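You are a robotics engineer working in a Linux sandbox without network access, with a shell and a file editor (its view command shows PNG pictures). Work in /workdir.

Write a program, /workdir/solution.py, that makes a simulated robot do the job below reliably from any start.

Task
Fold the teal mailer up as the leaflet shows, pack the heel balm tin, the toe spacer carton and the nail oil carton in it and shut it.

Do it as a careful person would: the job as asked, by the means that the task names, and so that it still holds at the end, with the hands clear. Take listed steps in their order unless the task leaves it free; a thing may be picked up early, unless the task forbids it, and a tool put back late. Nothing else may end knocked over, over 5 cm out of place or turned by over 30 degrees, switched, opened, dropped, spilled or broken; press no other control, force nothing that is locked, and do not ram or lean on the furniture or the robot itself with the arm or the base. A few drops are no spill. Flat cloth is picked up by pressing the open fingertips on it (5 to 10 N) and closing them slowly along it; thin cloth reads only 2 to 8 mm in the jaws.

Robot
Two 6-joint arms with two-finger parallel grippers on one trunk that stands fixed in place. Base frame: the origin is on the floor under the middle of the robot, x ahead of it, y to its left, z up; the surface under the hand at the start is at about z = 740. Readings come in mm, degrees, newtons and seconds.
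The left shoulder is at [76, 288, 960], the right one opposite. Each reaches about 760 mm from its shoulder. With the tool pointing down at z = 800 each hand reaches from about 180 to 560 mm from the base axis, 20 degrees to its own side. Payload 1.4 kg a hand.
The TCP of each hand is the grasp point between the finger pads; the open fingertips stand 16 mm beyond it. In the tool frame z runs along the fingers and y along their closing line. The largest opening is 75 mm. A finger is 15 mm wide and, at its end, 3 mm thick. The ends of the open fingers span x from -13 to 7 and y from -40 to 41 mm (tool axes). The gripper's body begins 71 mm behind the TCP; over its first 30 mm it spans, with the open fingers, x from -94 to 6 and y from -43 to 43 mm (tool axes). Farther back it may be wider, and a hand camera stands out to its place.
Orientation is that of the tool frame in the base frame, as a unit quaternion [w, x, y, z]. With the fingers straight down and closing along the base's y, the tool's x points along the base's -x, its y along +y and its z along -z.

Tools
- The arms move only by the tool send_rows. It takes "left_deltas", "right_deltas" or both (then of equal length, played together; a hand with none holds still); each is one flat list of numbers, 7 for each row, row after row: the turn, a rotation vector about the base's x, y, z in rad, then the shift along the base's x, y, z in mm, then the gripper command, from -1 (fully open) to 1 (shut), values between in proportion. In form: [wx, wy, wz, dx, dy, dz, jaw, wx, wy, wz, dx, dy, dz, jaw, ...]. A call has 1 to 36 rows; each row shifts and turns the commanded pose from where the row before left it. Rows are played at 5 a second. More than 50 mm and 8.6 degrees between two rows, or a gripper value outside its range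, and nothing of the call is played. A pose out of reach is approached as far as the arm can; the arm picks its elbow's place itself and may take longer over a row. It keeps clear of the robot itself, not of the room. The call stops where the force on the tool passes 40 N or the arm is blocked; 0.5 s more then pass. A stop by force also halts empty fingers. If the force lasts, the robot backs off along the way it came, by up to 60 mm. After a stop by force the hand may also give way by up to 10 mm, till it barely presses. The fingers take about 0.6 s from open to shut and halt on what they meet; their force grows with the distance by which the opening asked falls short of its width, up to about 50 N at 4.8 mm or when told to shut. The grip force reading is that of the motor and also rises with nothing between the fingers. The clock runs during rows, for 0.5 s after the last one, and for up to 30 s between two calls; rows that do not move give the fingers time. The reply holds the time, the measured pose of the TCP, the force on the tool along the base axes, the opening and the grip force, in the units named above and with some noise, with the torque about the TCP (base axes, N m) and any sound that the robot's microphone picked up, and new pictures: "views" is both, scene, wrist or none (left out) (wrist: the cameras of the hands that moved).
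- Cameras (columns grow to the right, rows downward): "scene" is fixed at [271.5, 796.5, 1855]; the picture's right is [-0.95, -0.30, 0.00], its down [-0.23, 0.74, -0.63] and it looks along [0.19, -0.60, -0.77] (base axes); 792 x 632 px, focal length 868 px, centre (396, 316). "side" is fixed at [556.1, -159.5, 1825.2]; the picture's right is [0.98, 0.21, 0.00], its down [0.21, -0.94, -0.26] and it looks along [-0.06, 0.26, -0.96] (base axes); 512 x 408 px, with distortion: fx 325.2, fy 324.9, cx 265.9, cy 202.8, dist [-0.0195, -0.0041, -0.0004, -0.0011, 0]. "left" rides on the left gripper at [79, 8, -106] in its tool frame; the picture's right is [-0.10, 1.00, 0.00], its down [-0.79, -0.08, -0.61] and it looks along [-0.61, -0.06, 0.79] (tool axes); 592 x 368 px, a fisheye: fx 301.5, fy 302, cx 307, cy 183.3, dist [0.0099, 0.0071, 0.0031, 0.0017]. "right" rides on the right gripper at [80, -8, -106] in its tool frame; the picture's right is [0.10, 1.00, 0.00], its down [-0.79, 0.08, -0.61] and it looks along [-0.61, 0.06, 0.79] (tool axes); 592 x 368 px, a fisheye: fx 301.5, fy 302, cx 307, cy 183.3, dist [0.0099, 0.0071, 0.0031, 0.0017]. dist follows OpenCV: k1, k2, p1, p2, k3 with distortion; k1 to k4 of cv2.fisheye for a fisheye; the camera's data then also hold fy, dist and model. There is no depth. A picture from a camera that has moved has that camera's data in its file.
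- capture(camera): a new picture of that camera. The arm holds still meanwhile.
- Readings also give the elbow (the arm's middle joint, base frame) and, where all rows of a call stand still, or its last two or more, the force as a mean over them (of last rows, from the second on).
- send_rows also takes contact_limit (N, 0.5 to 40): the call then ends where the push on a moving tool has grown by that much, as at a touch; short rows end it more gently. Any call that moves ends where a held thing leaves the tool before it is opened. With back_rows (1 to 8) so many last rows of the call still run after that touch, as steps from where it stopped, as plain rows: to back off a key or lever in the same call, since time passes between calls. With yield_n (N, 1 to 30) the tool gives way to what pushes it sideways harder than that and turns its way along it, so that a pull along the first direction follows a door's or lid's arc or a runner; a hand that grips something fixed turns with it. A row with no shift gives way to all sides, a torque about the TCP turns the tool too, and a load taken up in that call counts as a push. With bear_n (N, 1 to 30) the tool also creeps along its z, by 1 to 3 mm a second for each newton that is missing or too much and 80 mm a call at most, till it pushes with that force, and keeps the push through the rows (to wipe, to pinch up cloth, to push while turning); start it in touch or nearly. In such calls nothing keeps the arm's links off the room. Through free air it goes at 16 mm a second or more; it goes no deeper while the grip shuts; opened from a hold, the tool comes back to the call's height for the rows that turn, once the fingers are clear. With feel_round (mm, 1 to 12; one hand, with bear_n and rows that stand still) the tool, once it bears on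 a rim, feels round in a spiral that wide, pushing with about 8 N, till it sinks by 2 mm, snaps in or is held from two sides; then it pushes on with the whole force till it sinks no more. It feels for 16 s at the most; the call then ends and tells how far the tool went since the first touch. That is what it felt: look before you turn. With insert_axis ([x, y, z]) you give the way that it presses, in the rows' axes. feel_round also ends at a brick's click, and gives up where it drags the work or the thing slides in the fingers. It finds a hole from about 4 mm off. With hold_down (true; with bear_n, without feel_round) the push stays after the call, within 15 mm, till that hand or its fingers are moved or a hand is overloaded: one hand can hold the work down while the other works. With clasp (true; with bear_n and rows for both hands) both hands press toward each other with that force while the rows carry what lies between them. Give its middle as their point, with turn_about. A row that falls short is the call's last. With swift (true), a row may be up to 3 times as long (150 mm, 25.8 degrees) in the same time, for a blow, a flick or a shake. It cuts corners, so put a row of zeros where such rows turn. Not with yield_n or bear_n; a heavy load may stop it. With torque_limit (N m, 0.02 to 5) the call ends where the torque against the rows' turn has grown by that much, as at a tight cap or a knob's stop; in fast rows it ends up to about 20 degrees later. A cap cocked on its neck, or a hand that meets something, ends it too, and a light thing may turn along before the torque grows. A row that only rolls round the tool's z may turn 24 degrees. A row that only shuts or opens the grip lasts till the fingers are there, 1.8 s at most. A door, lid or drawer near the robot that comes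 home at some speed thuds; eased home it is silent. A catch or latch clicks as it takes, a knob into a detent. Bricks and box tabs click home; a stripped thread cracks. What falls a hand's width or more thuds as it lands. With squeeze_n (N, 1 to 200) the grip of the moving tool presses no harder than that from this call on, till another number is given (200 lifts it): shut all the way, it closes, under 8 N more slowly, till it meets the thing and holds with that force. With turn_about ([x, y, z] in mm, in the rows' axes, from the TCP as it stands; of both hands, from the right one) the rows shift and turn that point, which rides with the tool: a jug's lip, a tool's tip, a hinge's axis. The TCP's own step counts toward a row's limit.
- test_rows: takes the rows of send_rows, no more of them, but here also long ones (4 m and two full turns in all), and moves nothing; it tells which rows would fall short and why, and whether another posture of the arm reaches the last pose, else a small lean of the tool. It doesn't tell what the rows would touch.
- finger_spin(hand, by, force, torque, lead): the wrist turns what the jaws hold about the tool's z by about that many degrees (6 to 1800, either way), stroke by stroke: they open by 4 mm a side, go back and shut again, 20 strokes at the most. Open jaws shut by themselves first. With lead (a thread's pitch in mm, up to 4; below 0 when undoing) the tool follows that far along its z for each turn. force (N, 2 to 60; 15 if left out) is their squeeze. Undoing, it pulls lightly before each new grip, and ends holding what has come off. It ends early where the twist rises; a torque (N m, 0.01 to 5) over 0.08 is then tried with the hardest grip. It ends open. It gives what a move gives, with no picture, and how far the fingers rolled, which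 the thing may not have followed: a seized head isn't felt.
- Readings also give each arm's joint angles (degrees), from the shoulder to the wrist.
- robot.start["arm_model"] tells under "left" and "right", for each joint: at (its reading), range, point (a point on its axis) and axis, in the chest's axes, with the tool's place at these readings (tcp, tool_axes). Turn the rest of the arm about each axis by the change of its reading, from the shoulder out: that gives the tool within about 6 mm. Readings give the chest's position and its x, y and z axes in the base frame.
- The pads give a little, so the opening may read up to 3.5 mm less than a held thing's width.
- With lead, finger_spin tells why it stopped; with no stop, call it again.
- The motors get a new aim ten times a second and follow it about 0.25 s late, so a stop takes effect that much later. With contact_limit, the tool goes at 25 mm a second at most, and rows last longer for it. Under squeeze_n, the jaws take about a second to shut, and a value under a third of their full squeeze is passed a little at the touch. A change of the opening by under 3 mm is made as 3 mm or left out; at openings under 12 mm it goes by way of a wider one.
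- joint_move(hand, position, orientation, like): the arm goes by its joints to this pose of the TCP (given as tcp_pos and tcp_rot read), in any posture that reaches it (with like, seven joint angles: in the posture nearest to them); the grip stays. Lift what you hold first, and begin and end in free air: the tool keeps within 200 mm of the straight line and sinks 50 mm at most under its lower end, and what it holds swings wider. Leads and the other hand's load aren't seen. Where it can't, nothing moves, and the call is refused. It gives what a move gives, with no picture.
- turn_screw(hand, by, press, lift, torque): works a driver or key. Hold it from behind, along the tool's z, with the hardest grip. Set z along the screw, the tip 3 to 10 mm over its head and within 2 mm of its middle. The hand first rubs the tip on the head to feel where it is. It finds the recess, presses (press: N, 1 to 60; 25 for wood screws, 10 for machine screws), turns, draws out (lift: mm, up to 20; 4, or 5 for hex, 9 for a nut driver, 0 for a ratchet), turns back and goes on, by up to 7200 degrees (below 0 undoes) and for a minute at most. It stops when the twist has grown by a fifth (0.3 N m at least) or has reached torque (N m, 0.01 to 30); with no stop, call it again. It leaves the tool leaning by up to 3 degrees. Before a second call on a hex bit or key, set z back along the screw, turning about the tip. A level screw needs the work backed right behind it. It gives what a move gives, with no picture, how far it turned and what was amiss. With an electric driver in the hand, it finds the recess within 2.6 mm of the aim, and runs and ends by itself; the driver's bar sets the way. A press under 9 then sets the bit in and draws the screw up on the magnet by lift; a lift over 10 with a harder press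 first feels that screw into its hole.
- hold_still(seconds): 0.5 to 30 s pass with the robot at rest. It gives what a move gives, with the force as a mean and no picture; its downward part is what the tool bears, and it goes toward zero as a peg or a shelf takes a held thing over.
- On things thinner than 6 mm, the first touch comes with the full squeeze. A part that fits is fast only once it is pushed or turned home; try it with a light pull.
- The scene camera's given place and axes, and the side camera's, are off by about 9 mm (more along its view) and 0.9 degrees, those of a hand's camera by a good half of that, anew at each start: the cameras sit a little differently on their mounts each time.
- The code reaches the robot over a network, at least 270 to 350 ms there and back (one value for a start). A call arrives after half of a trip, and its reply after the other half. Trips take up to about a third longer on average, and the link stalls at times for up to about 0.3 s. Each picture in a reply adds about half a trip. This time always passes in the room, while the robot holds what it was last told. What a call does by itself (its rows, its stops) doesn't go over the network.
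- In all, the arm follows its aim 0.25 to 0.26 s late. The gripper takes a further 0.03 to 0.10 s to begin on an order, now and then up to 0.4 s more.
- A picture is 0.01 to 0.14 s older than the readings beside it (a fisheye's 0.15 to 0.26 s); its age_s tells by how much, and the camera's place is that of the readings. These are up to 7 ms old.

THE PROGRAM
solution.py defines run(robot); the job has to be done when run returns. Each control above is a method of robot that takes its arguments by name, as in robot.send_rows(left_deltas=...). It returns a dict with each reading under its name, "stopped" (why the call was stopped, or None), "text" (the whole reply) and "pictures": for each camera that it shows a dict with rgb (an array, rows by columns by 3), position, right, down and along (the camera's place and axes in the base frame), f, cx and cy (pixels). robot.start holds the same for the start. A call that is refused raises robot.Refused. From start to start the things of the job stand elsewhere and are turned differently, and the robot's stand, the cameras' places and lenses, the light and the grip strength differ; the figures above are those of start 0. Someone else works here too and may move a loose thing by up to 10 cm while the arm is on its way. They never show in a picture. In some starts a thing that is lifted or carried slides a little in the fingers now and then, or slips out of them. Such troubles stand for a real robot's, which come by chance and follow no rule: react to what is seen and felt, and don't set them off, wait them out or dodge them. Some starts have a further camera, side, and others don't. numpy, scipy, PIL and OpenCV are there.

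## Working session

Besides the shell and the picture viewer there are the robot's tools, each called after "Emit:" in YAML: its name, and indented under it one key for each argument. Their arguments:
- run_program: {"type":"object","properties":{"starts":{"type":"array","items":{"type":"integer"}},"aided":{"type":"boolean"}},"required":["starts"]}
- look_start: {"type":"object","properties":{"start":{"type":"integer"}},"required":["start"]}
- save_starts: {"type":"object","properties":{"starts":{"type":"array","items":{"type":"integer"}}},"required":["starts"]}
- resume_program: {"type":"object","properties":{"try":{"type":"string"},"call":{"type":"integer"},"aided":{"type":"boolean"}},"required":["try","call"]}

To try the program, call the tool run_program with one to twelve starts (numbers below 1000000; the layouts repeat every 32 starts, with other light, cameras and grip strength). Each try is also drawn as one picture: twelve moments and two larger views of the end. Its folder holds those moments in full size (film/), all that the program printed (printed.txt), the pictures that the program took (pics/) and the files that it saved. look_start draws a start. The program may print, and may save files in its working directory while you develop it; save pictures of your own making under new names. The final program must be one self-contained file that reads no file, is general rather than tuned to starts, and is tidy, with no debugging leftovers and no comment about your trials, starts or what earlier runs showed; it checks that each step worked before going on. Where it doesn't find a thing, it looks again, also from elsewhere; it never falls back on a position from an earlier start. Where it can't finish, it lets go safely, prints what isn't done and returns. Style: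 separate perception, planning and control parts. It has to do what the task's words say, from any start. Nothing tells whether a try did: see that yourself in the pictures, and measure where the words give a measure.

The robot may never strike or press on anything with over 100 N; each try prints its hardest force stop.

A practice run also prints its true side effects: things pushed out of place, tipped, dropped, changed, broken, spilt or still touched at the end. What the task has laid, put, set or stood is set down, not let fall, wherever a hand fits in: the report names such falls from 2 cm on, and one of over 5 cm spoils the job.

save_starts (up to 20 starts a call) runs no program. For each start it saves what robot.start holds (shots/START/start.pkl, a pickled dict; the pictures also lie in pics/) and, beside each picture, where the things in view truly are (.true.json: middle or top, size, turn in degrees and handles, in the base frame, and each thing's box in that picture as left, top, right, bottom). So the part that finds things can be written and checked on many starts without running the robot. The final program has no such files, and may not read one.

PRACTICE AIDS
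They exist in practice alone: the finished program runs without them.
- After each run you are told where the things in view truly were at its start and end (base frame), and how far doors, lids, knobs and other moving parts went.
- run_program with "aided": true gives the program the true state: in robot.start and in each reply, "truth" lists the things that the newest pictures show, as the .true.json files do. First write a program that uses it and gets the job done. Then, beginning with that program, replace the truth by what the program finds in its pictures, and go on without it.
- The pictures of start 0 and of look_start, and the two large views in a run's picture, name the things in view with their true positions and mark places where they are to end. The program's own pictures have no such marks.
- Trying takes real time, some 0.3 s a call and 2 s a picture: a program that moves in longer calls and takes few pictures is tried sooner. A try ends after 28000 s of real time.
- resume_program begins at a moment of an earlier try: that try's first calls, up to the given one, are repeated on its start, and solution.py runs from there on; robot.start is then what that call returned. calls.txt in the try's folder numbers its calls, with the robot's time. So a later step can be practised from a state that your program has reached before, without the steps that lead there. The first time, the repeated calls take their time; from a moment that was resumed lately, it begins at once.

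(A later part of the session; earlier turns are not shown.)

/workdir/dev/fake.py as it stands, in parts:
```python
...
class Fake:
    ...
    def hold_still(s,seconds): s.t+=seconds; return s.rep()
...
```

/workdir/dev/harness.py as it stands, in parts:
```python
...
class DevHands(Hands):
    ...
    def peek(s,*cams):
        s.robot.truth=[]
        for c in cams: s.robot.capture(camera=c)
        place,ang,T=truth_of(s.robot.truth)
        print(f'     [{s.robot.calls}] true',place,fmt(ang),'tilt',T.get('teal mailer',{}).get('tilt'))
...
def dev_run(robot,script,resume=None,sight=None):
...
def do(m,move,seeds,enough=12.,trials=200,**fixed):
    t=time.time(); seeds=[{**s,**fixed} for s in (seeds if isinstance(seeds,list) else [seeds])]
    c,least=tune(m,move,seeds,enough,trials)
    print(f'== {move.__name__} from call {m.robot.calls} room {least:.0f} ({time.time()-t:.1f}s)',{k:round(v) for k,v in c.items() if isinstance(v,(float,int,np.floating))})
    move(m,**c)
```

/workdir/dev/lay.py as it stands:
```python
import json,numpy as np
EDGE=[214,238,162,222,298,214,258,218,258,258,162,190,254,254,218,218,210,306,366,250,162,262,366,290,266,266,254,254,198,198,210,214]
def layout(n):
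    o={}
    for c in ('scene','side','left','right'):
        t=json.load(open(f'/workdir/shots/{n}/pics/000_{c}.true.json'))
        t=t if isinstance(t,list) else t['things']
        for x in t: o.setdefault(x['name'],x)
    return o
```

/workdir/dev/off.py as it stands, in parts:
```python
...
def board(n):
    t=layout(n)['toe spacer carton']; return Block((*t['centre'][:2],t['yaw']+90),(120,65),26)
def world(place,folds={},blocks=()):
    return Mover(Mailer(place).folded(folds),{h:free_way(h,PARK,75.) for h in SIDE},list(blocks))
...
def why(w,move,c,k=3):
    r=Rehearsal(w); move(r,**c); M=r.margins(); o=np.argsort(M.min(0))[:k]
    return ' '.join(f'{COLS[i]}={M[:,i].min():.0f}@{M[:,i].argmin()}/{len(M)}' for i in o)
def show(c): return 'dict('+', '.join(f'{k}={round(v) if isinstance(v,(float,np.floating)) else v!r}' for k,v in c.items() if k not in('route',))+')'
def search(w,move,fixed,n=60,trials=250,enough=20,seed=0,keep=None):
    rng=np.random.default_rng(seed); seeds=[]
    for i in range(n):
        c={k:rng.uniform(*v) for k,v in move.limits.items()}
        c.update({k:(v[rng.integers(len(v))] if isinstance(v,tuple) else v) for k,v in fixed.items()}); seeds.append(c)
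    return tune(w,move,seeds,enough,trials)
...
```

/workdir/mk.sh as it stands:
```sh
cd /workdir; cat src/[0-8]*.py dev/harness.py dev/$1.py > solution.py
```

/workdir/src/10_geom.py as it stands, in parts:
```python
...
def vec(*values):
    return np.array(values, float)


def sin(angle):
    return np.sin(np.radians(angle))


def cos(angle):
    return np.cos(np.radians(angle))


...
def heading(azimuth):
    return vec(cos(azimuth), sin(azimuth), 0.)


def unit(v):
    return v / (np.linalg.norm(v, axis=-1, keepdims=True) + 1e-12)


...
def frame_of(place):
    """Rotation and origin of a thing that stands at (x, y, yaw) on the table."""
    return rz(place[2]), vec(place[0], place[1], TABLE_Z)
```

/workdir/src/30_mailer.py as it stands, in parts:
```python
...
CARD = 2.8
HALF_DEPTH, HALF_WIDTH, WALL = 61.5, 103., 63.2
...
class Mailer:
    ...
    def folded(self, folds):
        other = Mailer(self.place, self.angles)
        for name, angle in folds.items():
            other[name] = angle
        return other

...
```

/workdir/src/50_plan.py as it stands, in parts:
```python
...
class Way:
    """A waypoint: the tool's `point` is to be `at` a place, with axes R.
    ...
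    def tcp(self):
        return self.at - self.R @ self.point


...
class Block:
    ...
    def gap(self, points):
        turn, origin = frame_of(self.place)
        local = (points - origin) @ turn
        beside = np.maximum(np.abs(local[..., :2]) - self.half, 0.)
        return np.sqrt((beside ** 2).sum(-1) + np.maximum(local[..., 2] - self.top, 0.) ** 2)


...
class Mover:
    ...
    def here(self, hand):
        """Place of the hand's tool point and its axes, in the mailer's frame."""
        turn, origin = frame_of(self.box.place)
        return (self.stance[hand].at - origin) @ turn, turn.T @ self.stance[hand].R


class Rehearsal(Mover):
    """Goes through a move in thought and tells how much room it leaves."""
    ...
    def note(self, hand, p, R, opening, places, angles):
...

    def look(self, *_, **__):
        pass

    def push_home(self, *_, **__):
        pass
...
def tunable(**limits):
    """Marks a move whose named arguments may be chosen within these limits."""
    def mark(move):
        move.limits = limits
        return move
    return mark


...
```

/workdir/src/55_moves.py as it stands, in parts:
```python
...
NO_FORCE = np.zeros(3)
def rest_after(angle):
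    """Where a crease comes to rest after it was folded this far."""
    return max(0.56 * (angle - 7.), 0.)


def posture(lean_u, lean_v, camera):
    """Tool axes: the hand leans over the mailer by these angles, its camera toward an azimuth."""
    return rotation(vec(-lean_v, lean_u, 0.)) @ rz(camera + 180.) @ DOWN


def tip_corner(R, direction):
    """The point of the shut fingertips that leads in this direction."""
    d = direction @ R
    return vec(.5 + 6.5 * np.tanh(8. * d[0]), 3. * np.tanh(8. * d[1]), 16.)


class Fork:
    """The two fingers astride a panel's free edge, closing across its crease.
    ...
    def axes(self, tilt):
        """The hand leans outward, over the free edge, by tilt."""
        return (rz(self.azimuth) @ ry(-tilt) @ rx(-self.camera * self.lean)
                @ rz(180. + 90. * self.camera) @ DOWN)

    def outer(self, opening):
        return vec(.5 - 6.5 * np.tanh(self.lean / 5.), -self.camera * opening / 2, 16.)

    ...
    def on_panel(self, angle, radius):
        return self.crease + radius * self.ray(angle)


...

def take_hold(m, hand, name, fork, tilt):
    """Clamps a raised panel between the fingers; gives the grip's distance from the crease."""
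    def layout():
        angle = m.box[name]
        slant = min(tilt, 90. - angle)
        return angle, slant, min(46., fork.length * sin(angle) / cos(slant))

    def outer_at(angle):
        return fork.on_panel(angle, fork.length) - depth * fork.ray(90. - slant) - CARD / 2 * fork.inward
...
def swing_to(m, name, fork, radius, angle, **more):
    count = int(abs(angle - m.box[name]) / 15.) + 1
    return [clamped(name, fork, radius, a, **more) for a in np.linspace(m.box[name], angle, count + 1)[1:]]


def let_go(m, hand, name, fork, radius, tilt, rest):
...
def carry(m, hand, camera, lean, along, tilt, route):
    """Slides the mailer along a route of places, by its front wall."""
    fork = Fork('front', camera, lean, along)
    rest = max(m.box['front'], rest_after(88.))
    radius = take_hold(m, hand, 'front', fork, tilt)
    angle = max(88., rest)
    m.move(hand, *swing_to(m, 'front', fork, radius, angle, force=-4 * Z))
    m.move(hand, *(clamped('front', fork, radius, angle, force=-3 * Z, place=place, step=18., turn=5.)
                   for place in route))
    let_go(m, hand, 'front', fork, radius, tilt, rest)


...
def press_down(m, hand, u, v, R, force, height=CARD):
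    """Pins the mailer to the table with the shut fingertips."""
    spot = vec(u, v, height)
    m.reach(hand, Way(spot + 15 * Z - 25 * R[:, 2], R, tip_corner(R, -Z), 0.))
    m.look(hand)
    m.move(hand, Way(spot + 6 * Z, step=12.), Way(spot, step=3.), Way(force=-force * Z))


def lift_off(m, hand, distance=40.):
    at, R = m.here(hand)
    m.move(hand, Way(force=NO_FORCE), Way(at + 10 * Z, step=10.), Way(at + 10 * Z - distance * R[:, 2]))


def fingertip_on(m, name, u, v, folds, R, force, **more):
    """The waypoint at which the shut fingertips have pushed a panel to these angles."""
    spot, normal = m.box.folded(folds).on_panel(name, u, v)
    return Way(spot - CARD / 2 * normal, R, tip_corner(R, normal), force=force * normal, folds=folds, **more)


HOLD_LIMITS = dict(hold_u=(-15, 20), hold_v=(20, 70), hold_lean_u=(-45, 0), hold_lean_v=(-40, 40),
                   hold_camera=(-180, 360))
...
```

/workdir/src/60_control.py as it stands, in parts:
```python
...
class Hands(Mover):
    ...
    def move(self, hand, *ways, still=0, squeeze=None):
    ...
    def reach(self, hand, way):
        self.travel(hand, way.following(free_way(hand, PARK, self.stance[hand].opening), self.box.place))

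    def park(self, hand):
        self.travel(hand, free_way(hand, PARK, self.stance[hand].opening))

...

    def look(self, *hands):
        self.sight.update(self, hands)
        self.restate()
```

Emit:
resume_program:
  try: "018_start0"
  call: 59
  aided: true

```text
start 0: the program ran to its end; ended at 140 s after 37 calls; force stops 0; side effects: parcel back is still touched; parcel left dust is still touched; picture: runs/022_start0/film.png
truly, at the start (base frame, mm): teal mailer middle [357.0, 34.0, 741.0], turned -76.0 degrees; heel balm tin middle [579.0, -226.0, 756.0], turned 132.0 degrees; teal mailer inside top [360.0, 35.0, 743.0], turned -76.0 degrees; toe spacer carton middle [524.0, -285.0, 756.0], turned 137.0 degrees; nail oil carton middle [473.0, -340.0, 757.0], turned 142.0 degrees; teal mailer front wall middle [266.0, 12.0, 741.0], turned to 0.0 degrees (shut 90.0, open 0.0); teal mailer left outer wall middle [325.0, 165.0, 741.0], turned to 0.0 degrees (shut 90.0, open 0.0); teal mailer left front ear middle [237.0, 136.0, 741.0], turned to -0.0 degrees (shut 90.0, open 0.0); teal mailer back wall middle [447.0, 56.0, 741.0], turned to -0.0 degrees (shut 90.0, open 0.0); teal mailer left wall top middle [316.0, 199.0, 741.0], turned to 0.0 degrees (shut 90.0, open 0.0); teal mailer left back ear middle [415.0, 180.0, 741.0], turned to 0.0 degrees (shut 90.0, open 0.0); teal mailer left inner wall middle [308.0, 232.0, 741.0], turned to 0.0 degrees (shut 90.0, open 0.0); teal mailer right outer wall middle [389.0, -97.0, 741.0], turned to 0.0 degrees (shut 90.0, open 0.0); teal mailer right front ear middle [298.0, -111.0, 741.0], turned to -0.0 degrees (shut 90.0, open 0.0); teal mailer right inner wall middle [405.0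, -164.0, 741.0], turned to 0.0 degrees (shut 90.0, open 0.0); teal mailer right back ear middle [476.0, -68.0, 741.0], turned to 0.0 degrees (shut 90.0, open 0.0)
truly, at the end (base frame, mm): teal mailer middle [309.0, -407.0, 921.0], turned 18.0 degrees; heel balm tin middle [579.0, -226.0, 756.0], turned 132.0 degrees; teal mailer inside top [309.0, -404.0, 924.0], turned 18.0 degrees; toe spacer carton middle [524.0, -285.0, 756.0], turned 137.0 degrees; nail oil carton middle [473.0, -340.0, 757.0], turned 142.0 degrees; teal mailer back wall middle [307.0, -333.0, 963.0], turned to 51.8 degrees (shut 90.0, open 0.0); teal mailer left back ear middle [197.0, -369.0, 1017.0], turned to 0.1 degrees (shut 90.0, open 0.0); teal mailer lid middle [331.0, -289.0, 1038.0], turned to 0.6 degrees (shut 90.0, open 0.0); teal mailer left lid wing middle [233.0, -320.0, 1090.0], turned to -0.5 degrees (shut 90.0, open 0.0); teal mailer left outer wall middle [193.0, -444.0, 981.0], turned to 0.0 degrees (shut 90.0, open 0.0); teal mailer front wall middle [336.0, -479.0, 930.0], turned to 71.5 degrees (shut 90.0, open 0.0); teal mailer left wall top middle [163.0, -453.0, 996.0], turned to -0.0 degrees (shut 90.0, open 0.0); teal mailer right back ear middle [415.0, -299.0, 905.0], turned to 0.1 degrees (shut 90.0, open 0.0); teal mailer left front ear middle [227.0, -516.0, 983.0], turned to -6.6 degrees (shut 90.0, open 0.0); teal mailer right lid wing middle [431.0, -257.0, 989.0], turned to 0.1 degrees (shut 90.0, open 0.0); teal mailer tuck flap middle [355.0, -246.0, 1111.0], turned to -1.3 degrees (shut 90.0, open 0.0)
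truly, parts that move: teal mailer front wall turns from 90 (shut) to 0 (open) degrees: 0 at the start, 0 to 71.5 on the way, 71.5 at the end; teal mailer left outer wall turns from 90 (shut) to 0 (open) degrees: 0 at the start, 0 to 0.5 on the way, 0 at the end; teal mailer left front ear turns from 90 (shut) to 0 (open) degrees: -0 at the start, -6.6 to -0 on the way, -6.6 at the end; teal mailer back wall turns from 90 (shut) to 0 (open) degrees: -0 at the start, -0 to 115.1 on the way, 51.8 at the end; teal mailer left wall top turns from 90 (shut) to 0 (open) degrees: 0 at the start, 0 to 0 on the way, -0 at the end; teal mailer left back ear turns from 90 (shut) to 0 (open) degrees: 0 at the start, 0 to 0.1 on the way, 0.1 at the end; teal mailer left inner wall turns from 90 (shut) to 0 (open) degrees: 0 at the start, 0 to 0 on the way, 0 at the end; teal mailer right outer wall turns from 90 (shut) to 0 (open) degrees: 0 at the start, 0 to 0.4 on the way, 0.1 at the end
== lift_lid from call 59 room 2 (1.1s) {'lean': 0, 'azimuth': 199}
60 travel l at [243.3 114.5  30. ] short [-0.2 -0.4  1.1] F [0.8 0.2 1.6] w 45.1
   [62] look: place [382.  141.2  92.1] was [382.  141.2  92.1] fr=71 LFE=-7 RFE=-7 tilt 0
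63 move l at [230. 110.   1.] short [ 2.7 -2.6  1.7] F [7.3 1.1 2.6] w 45.5
     [65] true [382.  141.2  92.1] fr=71 LFE=-7 RFE=-7 tilt 0
66 move l at [148.3 110.  145.5] short [ 1.3 -0.4 -0.3] F [4.9 3.7 2.2] w 45.5
     [68] true [382.  141.2  92.1] fr=71 ba=50 li=14 LFE=-7 LW=4 RFE=-7 tilt 0
69 move l at [211.8 110.   77.6] short [-0.8 -1.5  0.3] F [-0.8 -0.8  0.9] w 45.1
     [71] true [382.  141.2  92.1] fr=71 ba=17 LFE=-7 RFE=-7 tilt 0
72 move l at [222.5 113.3 117.4] short [-0.5  0.5 -1.6] F [-0.2 -0.1 -1.9] w 45.1
     [74] true [382.  141.2  92.1] fr=71 ba=17 LFE=-7 RFE=-7 tilt 0
   [76] look: place [382.  141.2  92.1] was [382.  141.2  92.1] fr=71 ba=17 LFE=-7 RFE=-7 tilt 0
== sweep_lid from call 76 room -5 (1.8s) {'lean': 17, 'along': 39, 'angle': 154}
77 travel l at [325.9  39.   45.9] short [-2.3 -0.8 -1.1] F [-2.6  1.8  0.3] w 0.0
   [79] look: place [382.  141.2  92.1] was [382.  141.2  92.1] fr=71 ba=17 LFE=-7 RFE=-7 tilt 0
80 move l at [107.9  39.  189. ] short [ 2.2  1.4 -1.5] F [ 2.2  0.2 -0.7] w 0.0
     [82] true [382.  141.2  92.1] fr=71 ba=69 li=10 LFE=-7 RFE=-7 tilt 0
83 move l at [27.6 39.  70. ] short [ 0.5  0.8 -1.4] F [4.  0.9 2.3] w 0.0
     [85] true [382.  141.2  92.1] fr=71 ba=115 li=-4 LFE=-7 RFE=-7 tilt 0
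86 move r at [-68.3  39.  122.5] short [-2.4  4.9  1. ] F [ 3.1 -2.8 -0.9] w 0.0
     [88] true [401.   54.8 124.5] fr=72 ba=54 LFE=-7 tilt 38
90 travel r at [-496.2  120.1  222.3] short [-0.1  2.5 -8.5] F [-0.1 -1.9  0. ] w 0.0
91 move l at [-6.9 39.  35.8] short [ 3.  -6.2  5.1] F [1.1 2.5 1.9] w 0.0
     [93] true [ 311.6 -406.5  107.5] fr=72 ba=52 LFE=-7 tilt 30
94 move l at [108.1  39.   87. ] short [-0.7 -0.6  1.8] F [-0.8  0.6 -0.6] w 0.0
     [96] true [ 311.6 -406.5  107.5] fr=72 ba=52 LFE=-7 tilt 30
calls 96 time 138.6
```

```bash
cd /workdir && python3 - <<'E'
s=open('src/55_moves.py').read()
i=s.index("HOLD_LIMITS")
s=s[:i]+'''@tunable(u=(-5, 25), v=(25, 65), lean_u=(-45, -20), lean_v=(-30, 30), camera=(40, 140))
def pin_for_lid(m, u, v, lean_u, lean_v, camera):
    """The right hand pins the base where the lid won't meet it."""
    press_down(m, 'right', u, v, posture(lean_u, lean_v, camera), 18.)
    m.imagine({'back': 116., 'lid': 2.})


@tunable(lean=(-25, 45), azimuth=(180, 200))
def lift_lid(m, lean, azimuth, push=8., angle=55.):
    """The outer finger's pad bears on the far edge of a wing and takes it up by friction."""
    fork = Fork('back', -1, lean, 0.)
    fork.azimuth = azimuth
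    inward, edge, wide, tilt = heading(azimuth), vec(230., 110., 0.), 45., 8.
    m.reach('left', Way(edge - 14 * inward + 30 * Z, fork.axes(tilt), fork.outer(wide), wide, touch=('left wing',)))
    m.look('left')

    def lifted(wall, push, lift):
        folds = {'back': wall, 'lid': min(.7 * wall, 4. * lift)}
        spot, normal = m.box.folded(folds).on_panel('left wing', *edge[:2])
        toward = unit(vec(HALF_DEPTH, 65., 0.) - spot)
        return Way(spot, fork.axes(tilt - .5 * (wall + folds['lid'])), force=push * toward + lift * normal,
                   folds=folds, step=12.)

    m.move('left', Way(edge - 14 * inward + 8 * Z, step=10.), Way(edge - 14 * inward + Z, force=-4 * Z, step=2.),
           Way(edge + Z, force=4 * inward - 3 * Z, rows=4), Way(force=push * inward - 2 * Z, rows=2))
    m.move('left', *(lifted(wall, push, 1.8) for wall in (3., 9., 18., 30., 42., angle)),
           lifted(.7 * angle, push, .8), lifted(rest_after(angle - 15.), 0., 0.))
    at, R = m.here('left')
    m.move('left', Way(at - 15 * inward - 40 * R[:, 2]))


def behind_lid(m, lean, along, wall, u, moment):
    """The waypoint at which the left fingertips, behind the lid at u, hold the back wall at this angle."""
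    R = Fork('back', -1, lean, 0.).axes(np.clip(132. - wall, 10., 52.))
    folds = {'back': wall, 'lid': moment / 30. * (u - 124.7) / (u - HALF_DEPTH)}
    return fingertip_on(m, 'lid', u, along, folds, R, moment / (u - HALF_DEPTH), step=18.)


def get_behind_lid(m, lean, along, u):
    first = behind_lid(m, lean, along, m.box['back'], u, 0.)
    m.reach('left', Way(first.at + 55 * X - 18 * Z, first.R, first.point, 0., touch=('tuck', 'lid', 'back')))
    m.look('left')
    m.move('left', Way(behind_lid(m, lean, along, m.box['back'], u, 0.).at - 22 * Z))


def leave_lid(m, lean, along, rest):
    last = behind_lid(m, lean, along, rest, 255. if rest < 65. else 170., 0.)
    m.move('left', last, Way(last.at + 45 * X - 5 * Z))


@tunable(lean=(-25, 25), along=(10, 60))
def raise_back_wall(m, lean, along):
    """With the base pinned, sweeps the lid over as far as the pinning hand allows."""
    get_behind_lid(m, lean, along, 280.)
    path = [(m.box['back'] + 15., 278.), (56., 270.), (72., 240.), (85., 205.), (98., 180.), (112., 165.)]
    m.move('left', *(behind_lid(m, lean, along, wall, u, 330.) for wall, u in path))
    m.move('left', behind_lid(m, lean, along, 90., 190., 200.), behind_lid(m, lean, along, 70., 230., 100.))
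    leave_lid(m, lean, along, rest_after(100.))


@tunable(lean=(-25, 25), along=(15, 65), stop_lean_u=(-60, -35), stop_lean_v=(-25, 25), stop_camera=(40, 140))
def set_back_wall(m, lean, along, stop_lean_u, stop_lean_v, stop_camera, angle):
    """Folds the back wall so far over that it springs back to upright; the right hand stops the mailer."""
    R = posture(stop_lean_u, stop_lean_v, stop_camera)

    def stop():
        return m.box.on_panel('front', -HALF_DEPTH - 22., along)[0] - CARD / 2 * X

    m.reach('right', Way(stop() - 20 * X + 20 * Z, R, tip_corner(R, X), 0., touch=('front',)))
    m.look('right')
    m.move('right', Way(stop() - 10 * X), Way(stop(), step=5.), Way(force=X))
    get_behind_lid(m, lean, along, 255.)
    path = [(m.box['back'] + 9., 245., 60.), (72., 185., 120.), (82., 152., 180.), (95., 140., 250.),
            (115., 136., 330.), (138., 130., 380.)]
    m.move('left', *(behind_lid(m, lean, along, *row) for row in path))
    m.move('right', Way(stop() - 60 * X + 15 * Z, force=NO_FORCE))
    m.park('right')
    m.move('left', behind_lid(m, lean, along, angle, 120., 420.))
    m.push_home('left', m.box.on_panel('back', 120., along)[1])
    m.move('left', *(behind_lid(m, lean, along, wall, 135., moment) for wall, moment in ((135., 250.), (105., 100.))))
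    leave_lid(m, lean, along, rest_after(angle - 12.))
'''
s=s.replace("min(46., fork.length * sin(angle) / cos(slant))","min(deepest, fork.length * sin(angle) / cos(slant))").replace("def take_hold(m, hand, name, fork, tilt):","def take_hold(m, hand, name, fork, tilt, deepest=46.):")
s=s.replace("""    radius = take_hold(m, hand, 'front', fork, tilt)
    m.move(hand, *swing_to(m, 'front', fork, radius, angle, force=-5 * Z), still=2)""","""    radius = take_hold(m, hand, 'front', fork, tilt, 34.)
    m.move(hand, *swing_to(m, 'front', fork, radius, angle, force=-5 * Z), still=2)""")
open('src/55_moves.py','w').write(s)
s=open('src/50_plan.py').read()
s=s.replace("""    def look(self, *_, **__):
        pass

    def push_home""","""    def imagine(self, folds):
        \"\"\"Also asks for room with the creases at these angles.\"\"\"
        way = self.stance['left']
        self.note('left', way.tcp()[None], way.R[None], vec(way.opening),
                  self.box.place[None].copy(), self.box.folded(folds).angles[None])

    def look(self, *_, **__):
        pass

    def push_home""")
open('src/50_plan.py','w').write(s)
s=open('src/60_control.py').read()
s=s.replace("    def look(self, *hands):","    def imagine(self, folds):\n        pass\n\n    def look(self, *hands):")
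open('src/60_control.py','w').write(s)
E
cat > /tmp/s1.py <<'E'
exec(open('/workdir/dev/off.py').read())
n=0
def go(w,move,fixed,**k):
    c,l=search(w,move,fixed,**{**dict(n=20,trials=80,enough=16),**k}); print(move.__name__,show(c),round(l),why(w,move,c))
    r=Rehearsal(w); move(r,**c); return r
for X0 in (390,420):
    w=world((X0,125,90),{'front':47},blocks=[board(n)])
    w=go(w,pin_for_lid,{}); w=go(w,lift_lid,{}); w=go(w,raise_back_wall,{}); w.park('left'); w.park('right')
    w=go(w,set_front_wall,dict(hand='left',camera=1,angle=152.)); w.park('left')
    w=go(w,set_back_wall,dict(angle=160.))
E
python3 /tmp/s1.py
```

```text
pin_for_lid dict(u=-5, v=52, lean_u=-32, lean_v=-2, camera=91) 16 Rbox=16@5/6 Lik=26@0/6 Rtab=31@3/6
lift_lid dict(lean=0, azimuth=180) 15 Lbox=15@13/21 Ltrunk=17@3/21 Rbox=17@0/21
raise_back_wall dict(lean=16, along=56) 17 Rbox=17@0/27 Lbox=21@22/27 arms=26@16/27
set_front_wall dict(lean=30, along=25, tilt=45, hand='left', camera=1, angle=152) -29 Lbox=-29@18/27 Lik=6@0/27 Ltab=12@18/27
set_back_wall dict(lean=11, along=46, stop_lean_u=-48, stop_lean_v=15, stop_camera=73, angle=160) 14 Lbox=14@9/30 Lik=26@0/30 Rik=26@21/30
pin_for_lid dict(u=8, v=50, lean_u=-37, lean_v=8, camera=89) 15 Rbox=15@5/6 Lik=26@0/6 Rtab=30@3/6
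lift_lid dict(lean=13, azimuth=199) 17 Ltrunk=17@0/21 Lbox=18@13/21 Rbox=18@0/21
raise_back_wall dict(lean=16, along=56) 18 Rbox=18@0/27 Lbox=21@22/27 arms=21@16/27
set_front_wall dict(lean=30, along=27, tilt=37, hand='left', camera=1, angle=152) -29 Lbox=-29@17/26 Ltab=12@17/26 Rik=26@0/26
set_back_wall dict(lean=17, along=65, stop_lean_u=-54, stop_lean_v=2, stop_camera=89, angle=160) 15 Lbox=15@10/30 Lik=26@0/30 Rik=26@21/30
```

```bash
cd /workdir && python3 - <<'E'
s=open('src/55_moves.py').read()
s=s.replace("@tunable(u=(-5, 25), v=(25, 65), lean_u=(-45, -20), lean_v=(-30, 30), camera=(40, 140))","@tunable(u=(-25, 30), v=(25, 65), lean_u=(-45, 0), lean_v=(-30, 30), camera=(40, 140))")
s=s.replace("{'back': 116., 'lid': 2.}","{'back': 108., 'lid': 3.}").replace("(98., 180.), (112., 165.)]","(98., 180.), (108., 165.)]")
open('src/55_moves.py','w').write(s)
E
cat > /tmp/s1.py <<'E'
exec(open('/workdir/dev/off.py').read())
n=0
def go(w,move,fixed,**k):
    c,l=search(w,move,fixed,**{**dict(n=20,trials=80,enough=16),**k}); print(move.__name__,show(c),round(l),why(w,move,c))
    r=Rehearsal(w); move(r,**c); return r
for X0,f in ((390,78),(390,84),(440,78)):
    w=world((X0,125,90),{'front':f},blocks=[board(n)])
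    w=go(w,pin_for_lid,{},trials=200)
E
python3 /tmp/s1.py
```

```text
pin_for_lid dict(u=-25, v=29, lean_u=-13, lean_v=15, camera=95) 10 Rbox=10@3/6 Lik=26@0/6 Rtab=42@3/6
pin_for_lid dict(u=-20, v=30, lean_u=-14, lean_v=11, camera=94) 8 Rbox=8@3/6 Lik=26@0/6 Rtab=41@3/6
pin_for_lid dict(u=-25, v=28, lean_u=-12, lean_v=15, camera=93) 10 Rbox=10@3/6 Lik=26@0/6 Rtab=42@3/6
```

```bash
cd /workdir && python3 - <<'E'
s=open('src/55_moves.py').read()
s=s.replace("@tunable(u=(-25, 30)","@tunable(u=(-15, 30)").replace("posture(lean_u, lean_v, camera), 18.)\n    m.imagine({'back': 108., 'lid': 3.})","posture(lean_u, lean_v, camera), 22.)\n    m.imagine({'back': 103., 'lid': 3.})").replace("(98., 180.), (108., 165.)]","(95., 180.), (104., 165.)]").replace("rest_after(100.))","rest_after(92.))")
open('src/55_moves.py','w').write(s)
E
cat > dev/t1.py <<'E'
def script(m):
    m.park('left')
    do(m,pin_for_lid,dict(u=-15, v=35, lean_u=-14, lean_v=12, camera=94),enough=8)
    do(m,lift_lid,dict(lean=0,azimuth=185),enough=8)
    m.look('left')
    if not globals().get('DRY') and m.box['back']<10: return
    do(m,raise_back_wall,dict(lean=16,along=50),enough=5)
    lift_off(m,'right',90.); m.look('left')
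    m.snap=('scene','left')
    do(m,set_back_wall,dict(lean=11, along=46, stop_lean_u=-48, stop_lean_v=15, stop_camera=73, angle=160))
    m.park('left'); m.look('left')
def run(robot): dev_run(robot,script,('017',49))
E
sh mk.sh t1; python3 dev/fake.py 0 | grep -v true
```

```text
== pin_for_lid from call 50 room 11 (0.0s) {'u': -15, 'v': 35, 'lean_u': -14, 'lean_v': 12, 'camera': 94}
== lift_lid from call 54 room 9 (0.2s) {'lean': -3, 'azimuth': 180}
== raise_back_wall from call 62 room 11 (0.0s) {'lean': 16, 'along': 50}
== set_back_wall from call 72 room 12 (1.8s) {'lean': 11, 'along': 47, 'stop_lean_u': -48, 'stop_lean_v': 14, 'stop_camera': 73, 'angle': 160}
calls 103 time 85.79999999999995
```

Emit:
resume_program:
  try: "017_start0"
  call: 49
  aided: true

```text
start 0: the program ran to its end; ended at 164 s after 63 calls; force stops 0; side effects: none; picture: runs/023_start0/film.png
truly, at the start (base frame, mm): teal mailer middle [357.0, 34.0, 741.0], turned -76.0 degrees; heel balm tin middle [579.0, -226.0, 756.0], turned 132.0 degrees; teal mailer inside top [360.0, 35.0, 743.0], turned -76.0 degrees; toe spacer carton middle [524.0, -285.0, 756.0], turned 137.0 degrees; nail oil carton middle [473.0, -340.0, 757.0], turned 142.0 degrees; teal mailer front wall middle [266.0, 12.0, 741.0], turned to 0.0 degrees (shut 90.0, open 0.0); teal mailer left outer wall middle [325.0, 165.0, 741.0], turned to 0.0 degrees (shut 90.0, open 0.0); teal mailer left front ear middle [237.0, 136.0, 741.0], turned to -0.0 degrees (shut 90.0, open 0.0); teal mailer back wall middle [447.0, 56.0, 741.0], turned to -0.0 degrees (shut 90.0, open 0.0); teal mailer left wall top middle [316.0, 199.0, 741.0], turned to 0.0 degrees (shut 90.0, open 0.0);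 teal mailer left back ear middle [415.0, 180.0, 741.0], turned to 0.0 degrees (shut 90.0, open 0.0); teal mailer left inner wall middle [308.0, 232.0, 741.0], turned to 0.0 degrees (shut 90.0, open 0.0); teal mailer right outer wall middle [389.0, -97.0, 741.0], turned to 0.0 degrees (shut 90.0, open 0.0); teal mailer right front ear middle [298.0, -111.0, 741.0], turned to -0.0 degrees (shut 90.0, open 0.0); teal mailer right inner wall middle [405.0, -164.0, 741.0], turned to 0.0 degrees (shut 90.0, open 0.0); teal mailer right back ear middle [476.0, -68.0, 741.0], turned to 0.0 degrees (shut 90.0, open 0.0)
truly, at the end (base frame, mm): teal mailer middle [384.0, 123.0, 741.0], turned 6.0 degrees; heel balm tin middle [579.0, -226.0, 756.0], turned 132.0 degrees; teal mailer inside top [383.0, 127.0, 743.0], turned 6.0 degrees; toe spacer carton middle [524.0, -285.0, 756.0], turned 137.0 degrees; nail oil carton middle [473.0, -340.0, 757.0], turned 142.0 degrees; teal mailer tuck flap middle [378.0, 181.0, 952.0], turned to -1.3 degrees (shut 90.0, open 0.0); teal mailer left lid wing middle [263.0, 170.0, 865.0], turned to 0.6 degrees (shut 90.0, open 0.0); teal mailer lid middle [378.0, 182.0, 864.0], turned to -0.2 degrees (shut 90.0, open 0.0); teal mailer left back ear middle [252.0, 183.0, 772.0], turned to -26.1 degrees (shut 90.0, open 0.0); teal mailer back wall middle [378.0, 183.0, 773.0], turned to 91.1 degrees (shut 90.0, open 0.0); teal mailer right lid wing middle [493.0, 193.0, 865.0], turned to 0.1 degrees (shut 90.0, open 0.0); teal mailer right back ear middle [500.0, 208.0, 772.0], turned to -26.1 degrees (shut 90.0, open 0.0); order board middle [526.0, -283.0, 744.0], turned 137.0 degrees; teal mailer left outer wall middle [249.0, 109.0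, 742.0], turned to 0.0 degrees (shut 90.0, open 0.0); teal mailer left wall top middle [215.0, 106.0, 742.0], turned to -0.0 degrees (shut 90.0, open 0.0); teal mailer left inner wall middle [180.0, 103.0, 741.0], turned to 0.0 degrees (shut 90.0, open 0.0)
truly, parts that move: teal mailer front wall turns from 90 (shut) to 0 (open) degrees: 0 at the start, 0 to 83.5 on the way, 72.7 at the end; teal mailer left outer wall turns from 90 (shut) to 0 (open) degrees: 0 at the start, 0 to 0.5 on the way, 0 at the end; teal mailer left front ear turns from 90 (shut) to 0 (open) degrees: -0 at the start, -6.6 to -0 on the way, -6.6 at the end; teal mailer back wall turns from 90 (shut) to 0 (open) degrees: -0 at the start, -0 to 155.5 on the way, 91.1 at the end; teal mailer left wall top turns from 90 (shut) to 0 (open) degrees: 0 at the start, 0 to 0 on the way, -0 at the end; teal mailer left back ear turns from 90 (shut) to 0 (open) degrees: 0 at the start, -53.7 to 0.1 on the way, -26.1 at the end; teal mailer left inner wall turns from 90 (shut) to 0 (open) degrees: 0 at the start, 0 to 0 on the way, 0 at the end; teal mailer right outer wall turns from 90 (shut) to 0 (open) degrees: 0 at the start, 0 to 0.4 on the way, 0 at the end
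.6] w 0.0
70 move r at [-36.6  53.5  98.2] short [-1.4 -1.6  1.7] F [ 3.3 -3.3 -0.2] w 0.0
   [72] look: place [382.  141.2  92.1] was [382.  141.2  92.1] fr=78 ba=43 LFE=-7 RFE=-7 tilt 0
== set_back_wall from call 72 room 8 (1.8s) {'lean': 10, 'along': 51, 'stop_lean_u': -48, 'stop_lean_v': 12, 'stop_camera': 76, 'angle': 160}
73 travel r at [-87.5  50.6  42.9] short [-0.9  0.5  1.2] F [ 0.9 -0.4  0.6] w 0.0
   [75] look: place [382.  141.2  92.1] was [382.  141.2  92.1] fr=78 ba=43 LFE=-7 RFE=-7 tilt 0
76 move r at [-67.5  50.6  22.9] short [-2.6 -0.9 -0.4] F [-0.8  0.5  0.7] w 0.0
     [78] true [382.  141.2  92.1] fr=78 ba=43 LFE=-7 RFE=-7 tilt 0
79 travel l at [258.7  50.6 114.6] short [-0.1  0.5  1.5] F [-2.9  1.9  1.3] w 0.0
   [81] look: place [382.  141.2  92.1] was [382.  141.2  92.1] fr=78 ba=43 LFE=-7 RFE=-7 tilt 0
82 move l at [203.7  50.6 110.6] short [ 1.2 -0.8 -0.4] F [ 3.6 -2.6 -2.3] w 0.0
     [84] true [382.  141.2  92.1] fr=78 ba=43 LFE=-7 RFE=-7 tilt 0
85 move l at [11.5 50.6 48.2] short [ 1.6 -5.9  0.9] F [4.  2.9 2.8] w 0.0
     [87] true [383.  136.4  92.5] fr=84 ba=134 LFE=-7 RFE=-7 tilt 0
88 move r at [-127.5   50.6   37.9] short [ 1.  -1.7  1.9] F [ 1.5 -2.  -2.1] w 0.0
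     [90] true [383.  134.7  92.7] fr=78 ba=134 LFE=-7 tilt 0
91 travel r at [-496.1  120.2  222.3] short [ 0.5 -1.6  1.2] F [ 0.5  1.5 -1.2] w 0.0
92 move l at [ 7.  50.6 22.6] short [  5.1  -5.8 -18.4] F [ 3.   2.6 22.4] w 0.0
     [94] true [383.2 133.4  93.1] fr=78 ba=143 LFE=-7 LBE=-12 tilt 0
95 move l at [ 7.  50.6 22.6] short [  8.9  -6.  -13.8] F [ 3.6  2.5 19.5] w 0.0
     [97] true [383.2 133.4  93.1] fr=78 ba=148 LFE=-7 LBE=-27 tilt 0
98 move l at [ 7.  50.6 22.6] short [ 10.5  -6.2 -11.6] F [ 3.2  0.7 16.9] w 0.0
     [100] true [383.2 133.4  93.1] fr=78 ba=151 LFE=-7 LBE=-37 RBE=-37 tilt 0
101 move l at [ 7.  50.6 22.6] short [12.1 -6.1 -8.8] F [ 2.9  0.4 15.8] w 0.0
     [103] true [383.2 133.4  93.1] fr=75 ba=156 LFE=-7 LBE=-54 RBE=-54 tilt 0
104 move l at [43.7 50.6 72.7] short [ 2.3 -2.  -1.4] F [-1.3 -2.4 -1.1] w 0.0
     [106] true [383.9 122.7  95.5] fr=73 ba=91 LFE=-7 LBE=-26 RBE=-26 tilt 0
107 move l at [128.7  50.6 102.6] short [-0.1 -0.7 -0.8] F [-3.2  2.   0.4] w 0.0
     [109] true [383.8 122.8  95.6] fr=73 ba=91 LBE=-26 RBE=-26 tilt 0
110 travel l at [221.5  93.3 222.3] short [ 1.2 -1.7  0.6] F [ 0.5  0.7 -0.7] w 0.0
   [112] look: place [384.  123.2  96. ] was [382.  141.2  92.1] ba=91 LFE=-7 LBE=-26 RBE=-26 tilt 0
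calls 112 time 162.6
```

```bash
cd /workdir && cat > dev/t1.py <<'E'
def script(m):
    m.verbose=False
    for hold in (0,5,20,0):
        fork=Fork('front',1,4,30)
        radius=take_hold(m,'left','front',fork,25,34.)
        m.move('left',*swing_to(m,'front',fork,radius,125.,force=-5*Z))
        if hold: m.robot.hold_still(seconds=hold)
        m.peek('scene')
        let_go(m,'left','front',fork,radius,25,rest_after(125.))
        print('hold',hold); m.look('left')
def run(robot): dev_run(robot,script,('017',34))
E
sh mk.sh t1; python3 dev/fake.py 0 | tail -1
```

```text
calls 80 time 100.79999999999998
```

Emit:
resume_program:
  try: "017_start0"
  call: 34
  aided: true

```text
start 0: the program ran to its end; ended at 149 s after 46 calls; force stops 0; side effects: none; picture: runs/024_start0/film.png
truly, at the start (base frame, mm): teal mailer middle [357.0, 34.0, 741.0], turned -76.0 degrees; heel balm tin middle [579.0, -226.0, 756.0], turned 132.0 degrees; teal mailer inside top [360.0, 35.0, 743.0], turned -76.0 degrees; toe spacer carton middle [524.0, -285.0, 756.0], turned 137.0 degrees; nail oil carton middle [473.0, -340.0, 757.0], turned 142.0 degrees; teal mailer front wall middle [266.0, 12.0, 741.0], turned to 0.0 degrees (shut 90.0, open 0.0); teal mailer left outer wall middle [325.0, 165.0, 741.0], turned to 0.0 degrees (shut 90.0, open 0.0); teal mailer left front ear middle [237.0, 136.0, 741.0], turned to -0.0 degrees (shut 90.0, open 0.0); teal mailer back wall middle [447.0, 56.0, 741.0], turned to -0.0 degrees (shut 90.0, open 0.0); teal mailer left wall top middle [316.0, 199.0, 741.0], turned to 0.0 degrees (shut 90.0, open 0.0); teal mailer left back ear middle [415.0, 180.0, 741.0], turned to 0.0 degrees (shut 90.0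, open 0.0); teal mailer left inner wall middle [308.0, 232.0, 741.0], turned to 0.0 degrees (shut 90.0, open 0.0); teal mailer right outer wall middle [389.0, -97.0, 741.0], turned to 0.0 degrees (shut 90.0, open 0.0); teal mailer right front ear middle [298.0, -111.0, 741.0], turned to -0.0 degrees (shut 90.0, open 0.0); teal mailer right inner wall middle [405.0, -164.0, 741.0], turned to 0.0 degrees (shut 90.0, open 0.0); teal mailer right back ear middle [476.0, -68.0, 741.0], turned to 0.0 degrees (shut 90.0, open 0.0)
truly, at the end (base frame, mm): teal mailer middle [383.0, 142.0, 742.0], turned 5.0 degrees; heel balm tin middle [579.0, -226.0, 756.0], turned 132.0 degrees; teal mailer inside top [383.0, 146.0, 743.0], turned 5.0 degrees; toe spacer carton middle [524.0, -285.0, 756.0], turned 137.0 degrees; nail oil carton middle [473.0, -340.0, 757.0], turned 142.0 degrees; teal mailer front wall middle [389.0, 68.0, 770.0], turned to 66.8 degrees (shut 90.0, open 0.0); teal mailer left front ear middle [262.0, 58.0, 769.0], turned to 0.0 degrees (shut 90.0, open 0.0); teal mailer left outer wall middle [249.0, 131.0, 742.0], turned to 0.6 degrees (shut 90.0, open 0.0); teal mailer right front ear middle [516.0, 79.0, 769.0], turned to 0.0 degrees (shut 90.0, open 0.0); teal mailer left wall top middle [214.0, 128.0, 742.0], turned to -0.0 degrees (shut 90.0, open 0.0); teal mailer left inner wall middle [180.0, 125.0, 743.0], turned to -0.0 degrees (shut 90.0, open 0.0); teal mailer back wall middle [376.0, 235.0, 742.0], turned to -0.0 degrees (shut 90.0, open 0.0); teal mailer right outer wall middle [518.0, 152.0, 742.0], turned to -0.0 degrees (shut 90.0, open 0.0); teal mailer left back ear middle [249.0, 223.0, 742.0], turned to 0.6 degrees (shut 90.0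, open 0.0); teal mailer right wall top middle [552.0, 155.0, 742.0], turned to 0.0 degrees (shut 90.0, open 0.0); teal mailer right back ear middle [503.0, 243.0, 742.0], turned to 0.1 degrees (shut 90.0, open 0.0)
truly, parts that move: teal mailer front wall turns from 90 (shut) to 0 (open) degrees: 0 at the start, 0 to 124.9 on the way, 66.8 at the end; teal mailer left outer wall turns from 90 (shut) to 0 (open) degrees: 0 at the start, 0 to 0.8 on the way, 0.6 at the end; teal mailer left front ear turns from 90 (shut) to 0 (open) degrees: -0 at the start, -0 to -0 on the way, 0 at the end; teal mailer back wall turns from 90 (shut) to 0 (open) degrees: -0 at the start, -0.1 to -0 on the way, -0 at the end; teal mailer left wall top turns from 90 (shut) to 0 (open) degrees: 0 at the start, 0 to 0 on the way, -0 at the end; teal mailer left back ear turns from 90 (shut) to 0 (open) degrees: 0 at the start, 0 to 0.6 on the way, 0.6 at the end; teal mailer left inner wall turns from 90 (shut) to 0 (open) degrees: 0 at the start, 0 to 0 on the way, -0 at the end; teal mailer right outer wall turns from 90 (shut) to 0 (open) degrees: 0 at the start, 0 to 0.2 on the way, -0 at the end
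   [37] look: place [383.  135.2  91.7] was [383.  135.2  91.7] fr=47 tilt 0
     [41] true [384.  138.6  91.9] fr=124 tilt 0
hold 0
   [45] look: place [383.4 137.6  92.4] was [383.  135.2  91.7] fr=64 tilt 0
   [48] look: place [383.4 137.6  92.4] was [383.4 137.6  92.4] fr=64 tilt 0
     [53] true [383.  141.   92.8] fr=125 tilt 0
hold 5
   [57] look: place [383.4 139.4  93.1] was [383.4 137.6  92.4] fr=67 tilt 0
   [60] look: place [383.4 139.4  93.1] was [383.4 139.4  93.1] fr=67 tilt 0
     [65] true [383.4 142.4  93.5] fr=125 tilt 0
hold 20
   [69] look: place [384.  140.2  93.8] was [383.4 139.4  93.1] fr=67 tilt 0
   [72] look: place [384.  140.2  93.8] was [384.  140.2  93.8] fr=67 tilt 0
     [76] true [383.  145.8  94.5] fr=125 tilt 0
hold 0
   [80] look: place [383.  141.8  94.5] was [384.  140.2  93.8] fr=67 tilt 0
calls 80 time 148.2
```

```bash
cd /workdir && cat > /tmp/s1.py <<'E'
exec(open('/workdir/dev/off.py').read())
foot=np.array([(u,v,0) for u in (-65,0,65) for v in np.linspace(-236,236,21)]+[(u,v,0) for u in (-85,85) for v in np.linspace(-160,160,9)],float)
def ymin(n,x,yaw,gap=25):
    b=board(n); b.top=99
    for y in range(400,-200,-5):
        T,o=frame_of((x,y,yaw))
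        if b.gap(foot@T.T+o).min()<gap: return y+5
    return -200
print('n edge board | x ymin(-40,-20,0,20,40,60,90)')
for n in range(32):
    x=max(340,EDGE[n]+75); b=board(n)
    print(n,EDGE[n],np.round(b.place).astype(int),'|',x,[ymin(n,x,a) for a in (-40,-20,0,20,40,60,90)])
E
python3 /tmp/s1.py
```

```text
n edge board | x ymin(-40,-20,0,20,40,60,90)
0 214 [ 524 -285  227] | 340 [-200, -165, -40, 5, 5, 10, -60]
1 238 [ 435 -170  104] | 340 [100, 190, 210, 205, 205, 140, 75]
2 162 [ 438 -162  191] | 340 [85, 155, 160, 160, 155, 120, 30]
3 222 [342 -93  -5] | 340 [230, 245, 240, 240, 215, 145, 95]
4 298 [ 507 -174   41] | 373 [-35, 55, 125, 155, 145, 155, 55]
5 214 [ 428 -219  128] | 340 [45, 125, 180, 160, 135, 75, 25]
6 258 [492 -94  32] | 340 [45, 115, 195, 210, 205, 200, 115]
7 218 [ 464 -293  -58] | 340 [-60, 25, 80, 75, 90, 15, -45]
8 258 [421 -98  20] | 340 [135, 210, 230, 220, 230, 205, 115]
9 258 [ 524 -320  155] | 340 [-160, -135, 5, 25, 40, -30, -105]
10 162 [ 482 -175  249] | 340 [-20, -45, 115, 180, 195, 145, 70]
11 190 [ 342 -327  -78] | 340 [20, 65, 60, 70, 10, -45, -85]
12 254 [ 516 -298  -87] | 340 [-135, -165, -5, 50, 70, 25, -65]
13 254 [ 351 -292  268] | 340 [35, 100, 90, 100, 65, 0, -60]
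14 218 [ 307 -242   81] | 340 [120, 150, 150, 145, 75, 25, 0]
15 218 [ 490 -215  203] | 340 [-55, 20, 85, 80, 85, 70, -15]
16 210 [ 412 -197  143] | 340 [80, 170, 185, 200, 120, 65, 35]
17 306 [ 468 -118  208] | 381 [95, 175, 210, 215, 215, 195, 110]
18 366 [ 551 -243  265] | 441 [-10, 45, 145, 130, 130, 75, -5]
19 250 [ 442 -267  -60] | 340 [-5, 75, 120, 110, 120, 50, -25]
20 162 [ 306 -332  178] | 340 [-15, 5, 0, 5, -25, -90, -150]
21 262 [ 480 -104  194] | 340 [95, 170, 210, 205, 205, 175, 80]
22 366 [ 683 -160  161] | 441 [-70, -145, -10, 165, 150, 135, 50]
23 290 [ 529 -258   32] | 365 [-125, -55, 25, 35, 35, 30, -45]
24 266 [ 582 -244  161] | 341 [-155, -200, -90, 85, 65, 50, -35]
25 266 [ 346 -230   91] | 341 [100, 160, 155, 160, 115, 50, 5]
26 254 [ 321 -247   26] | 340 [40, 100, 125, 120, 75, 25, -30]
27 254 [ 422 -238  153] | 340 [40, 130, 135, 140, 80, 10, -15]
28 198 [ 365 -150   16] | 340 [130, 175, 195, 190, 190, 120, 60]
29 198 [ 369 -183  158] | 340 [130, 180, 185, 165, 110, 45, 30]
30 210 [ 415 -266  177] | 340 [10, 75, 65, 75, 50, -5, -80]
31 214 [ 421 -229  111] | 340 [60, 135, 160, 150, 155, 85, 15]
```

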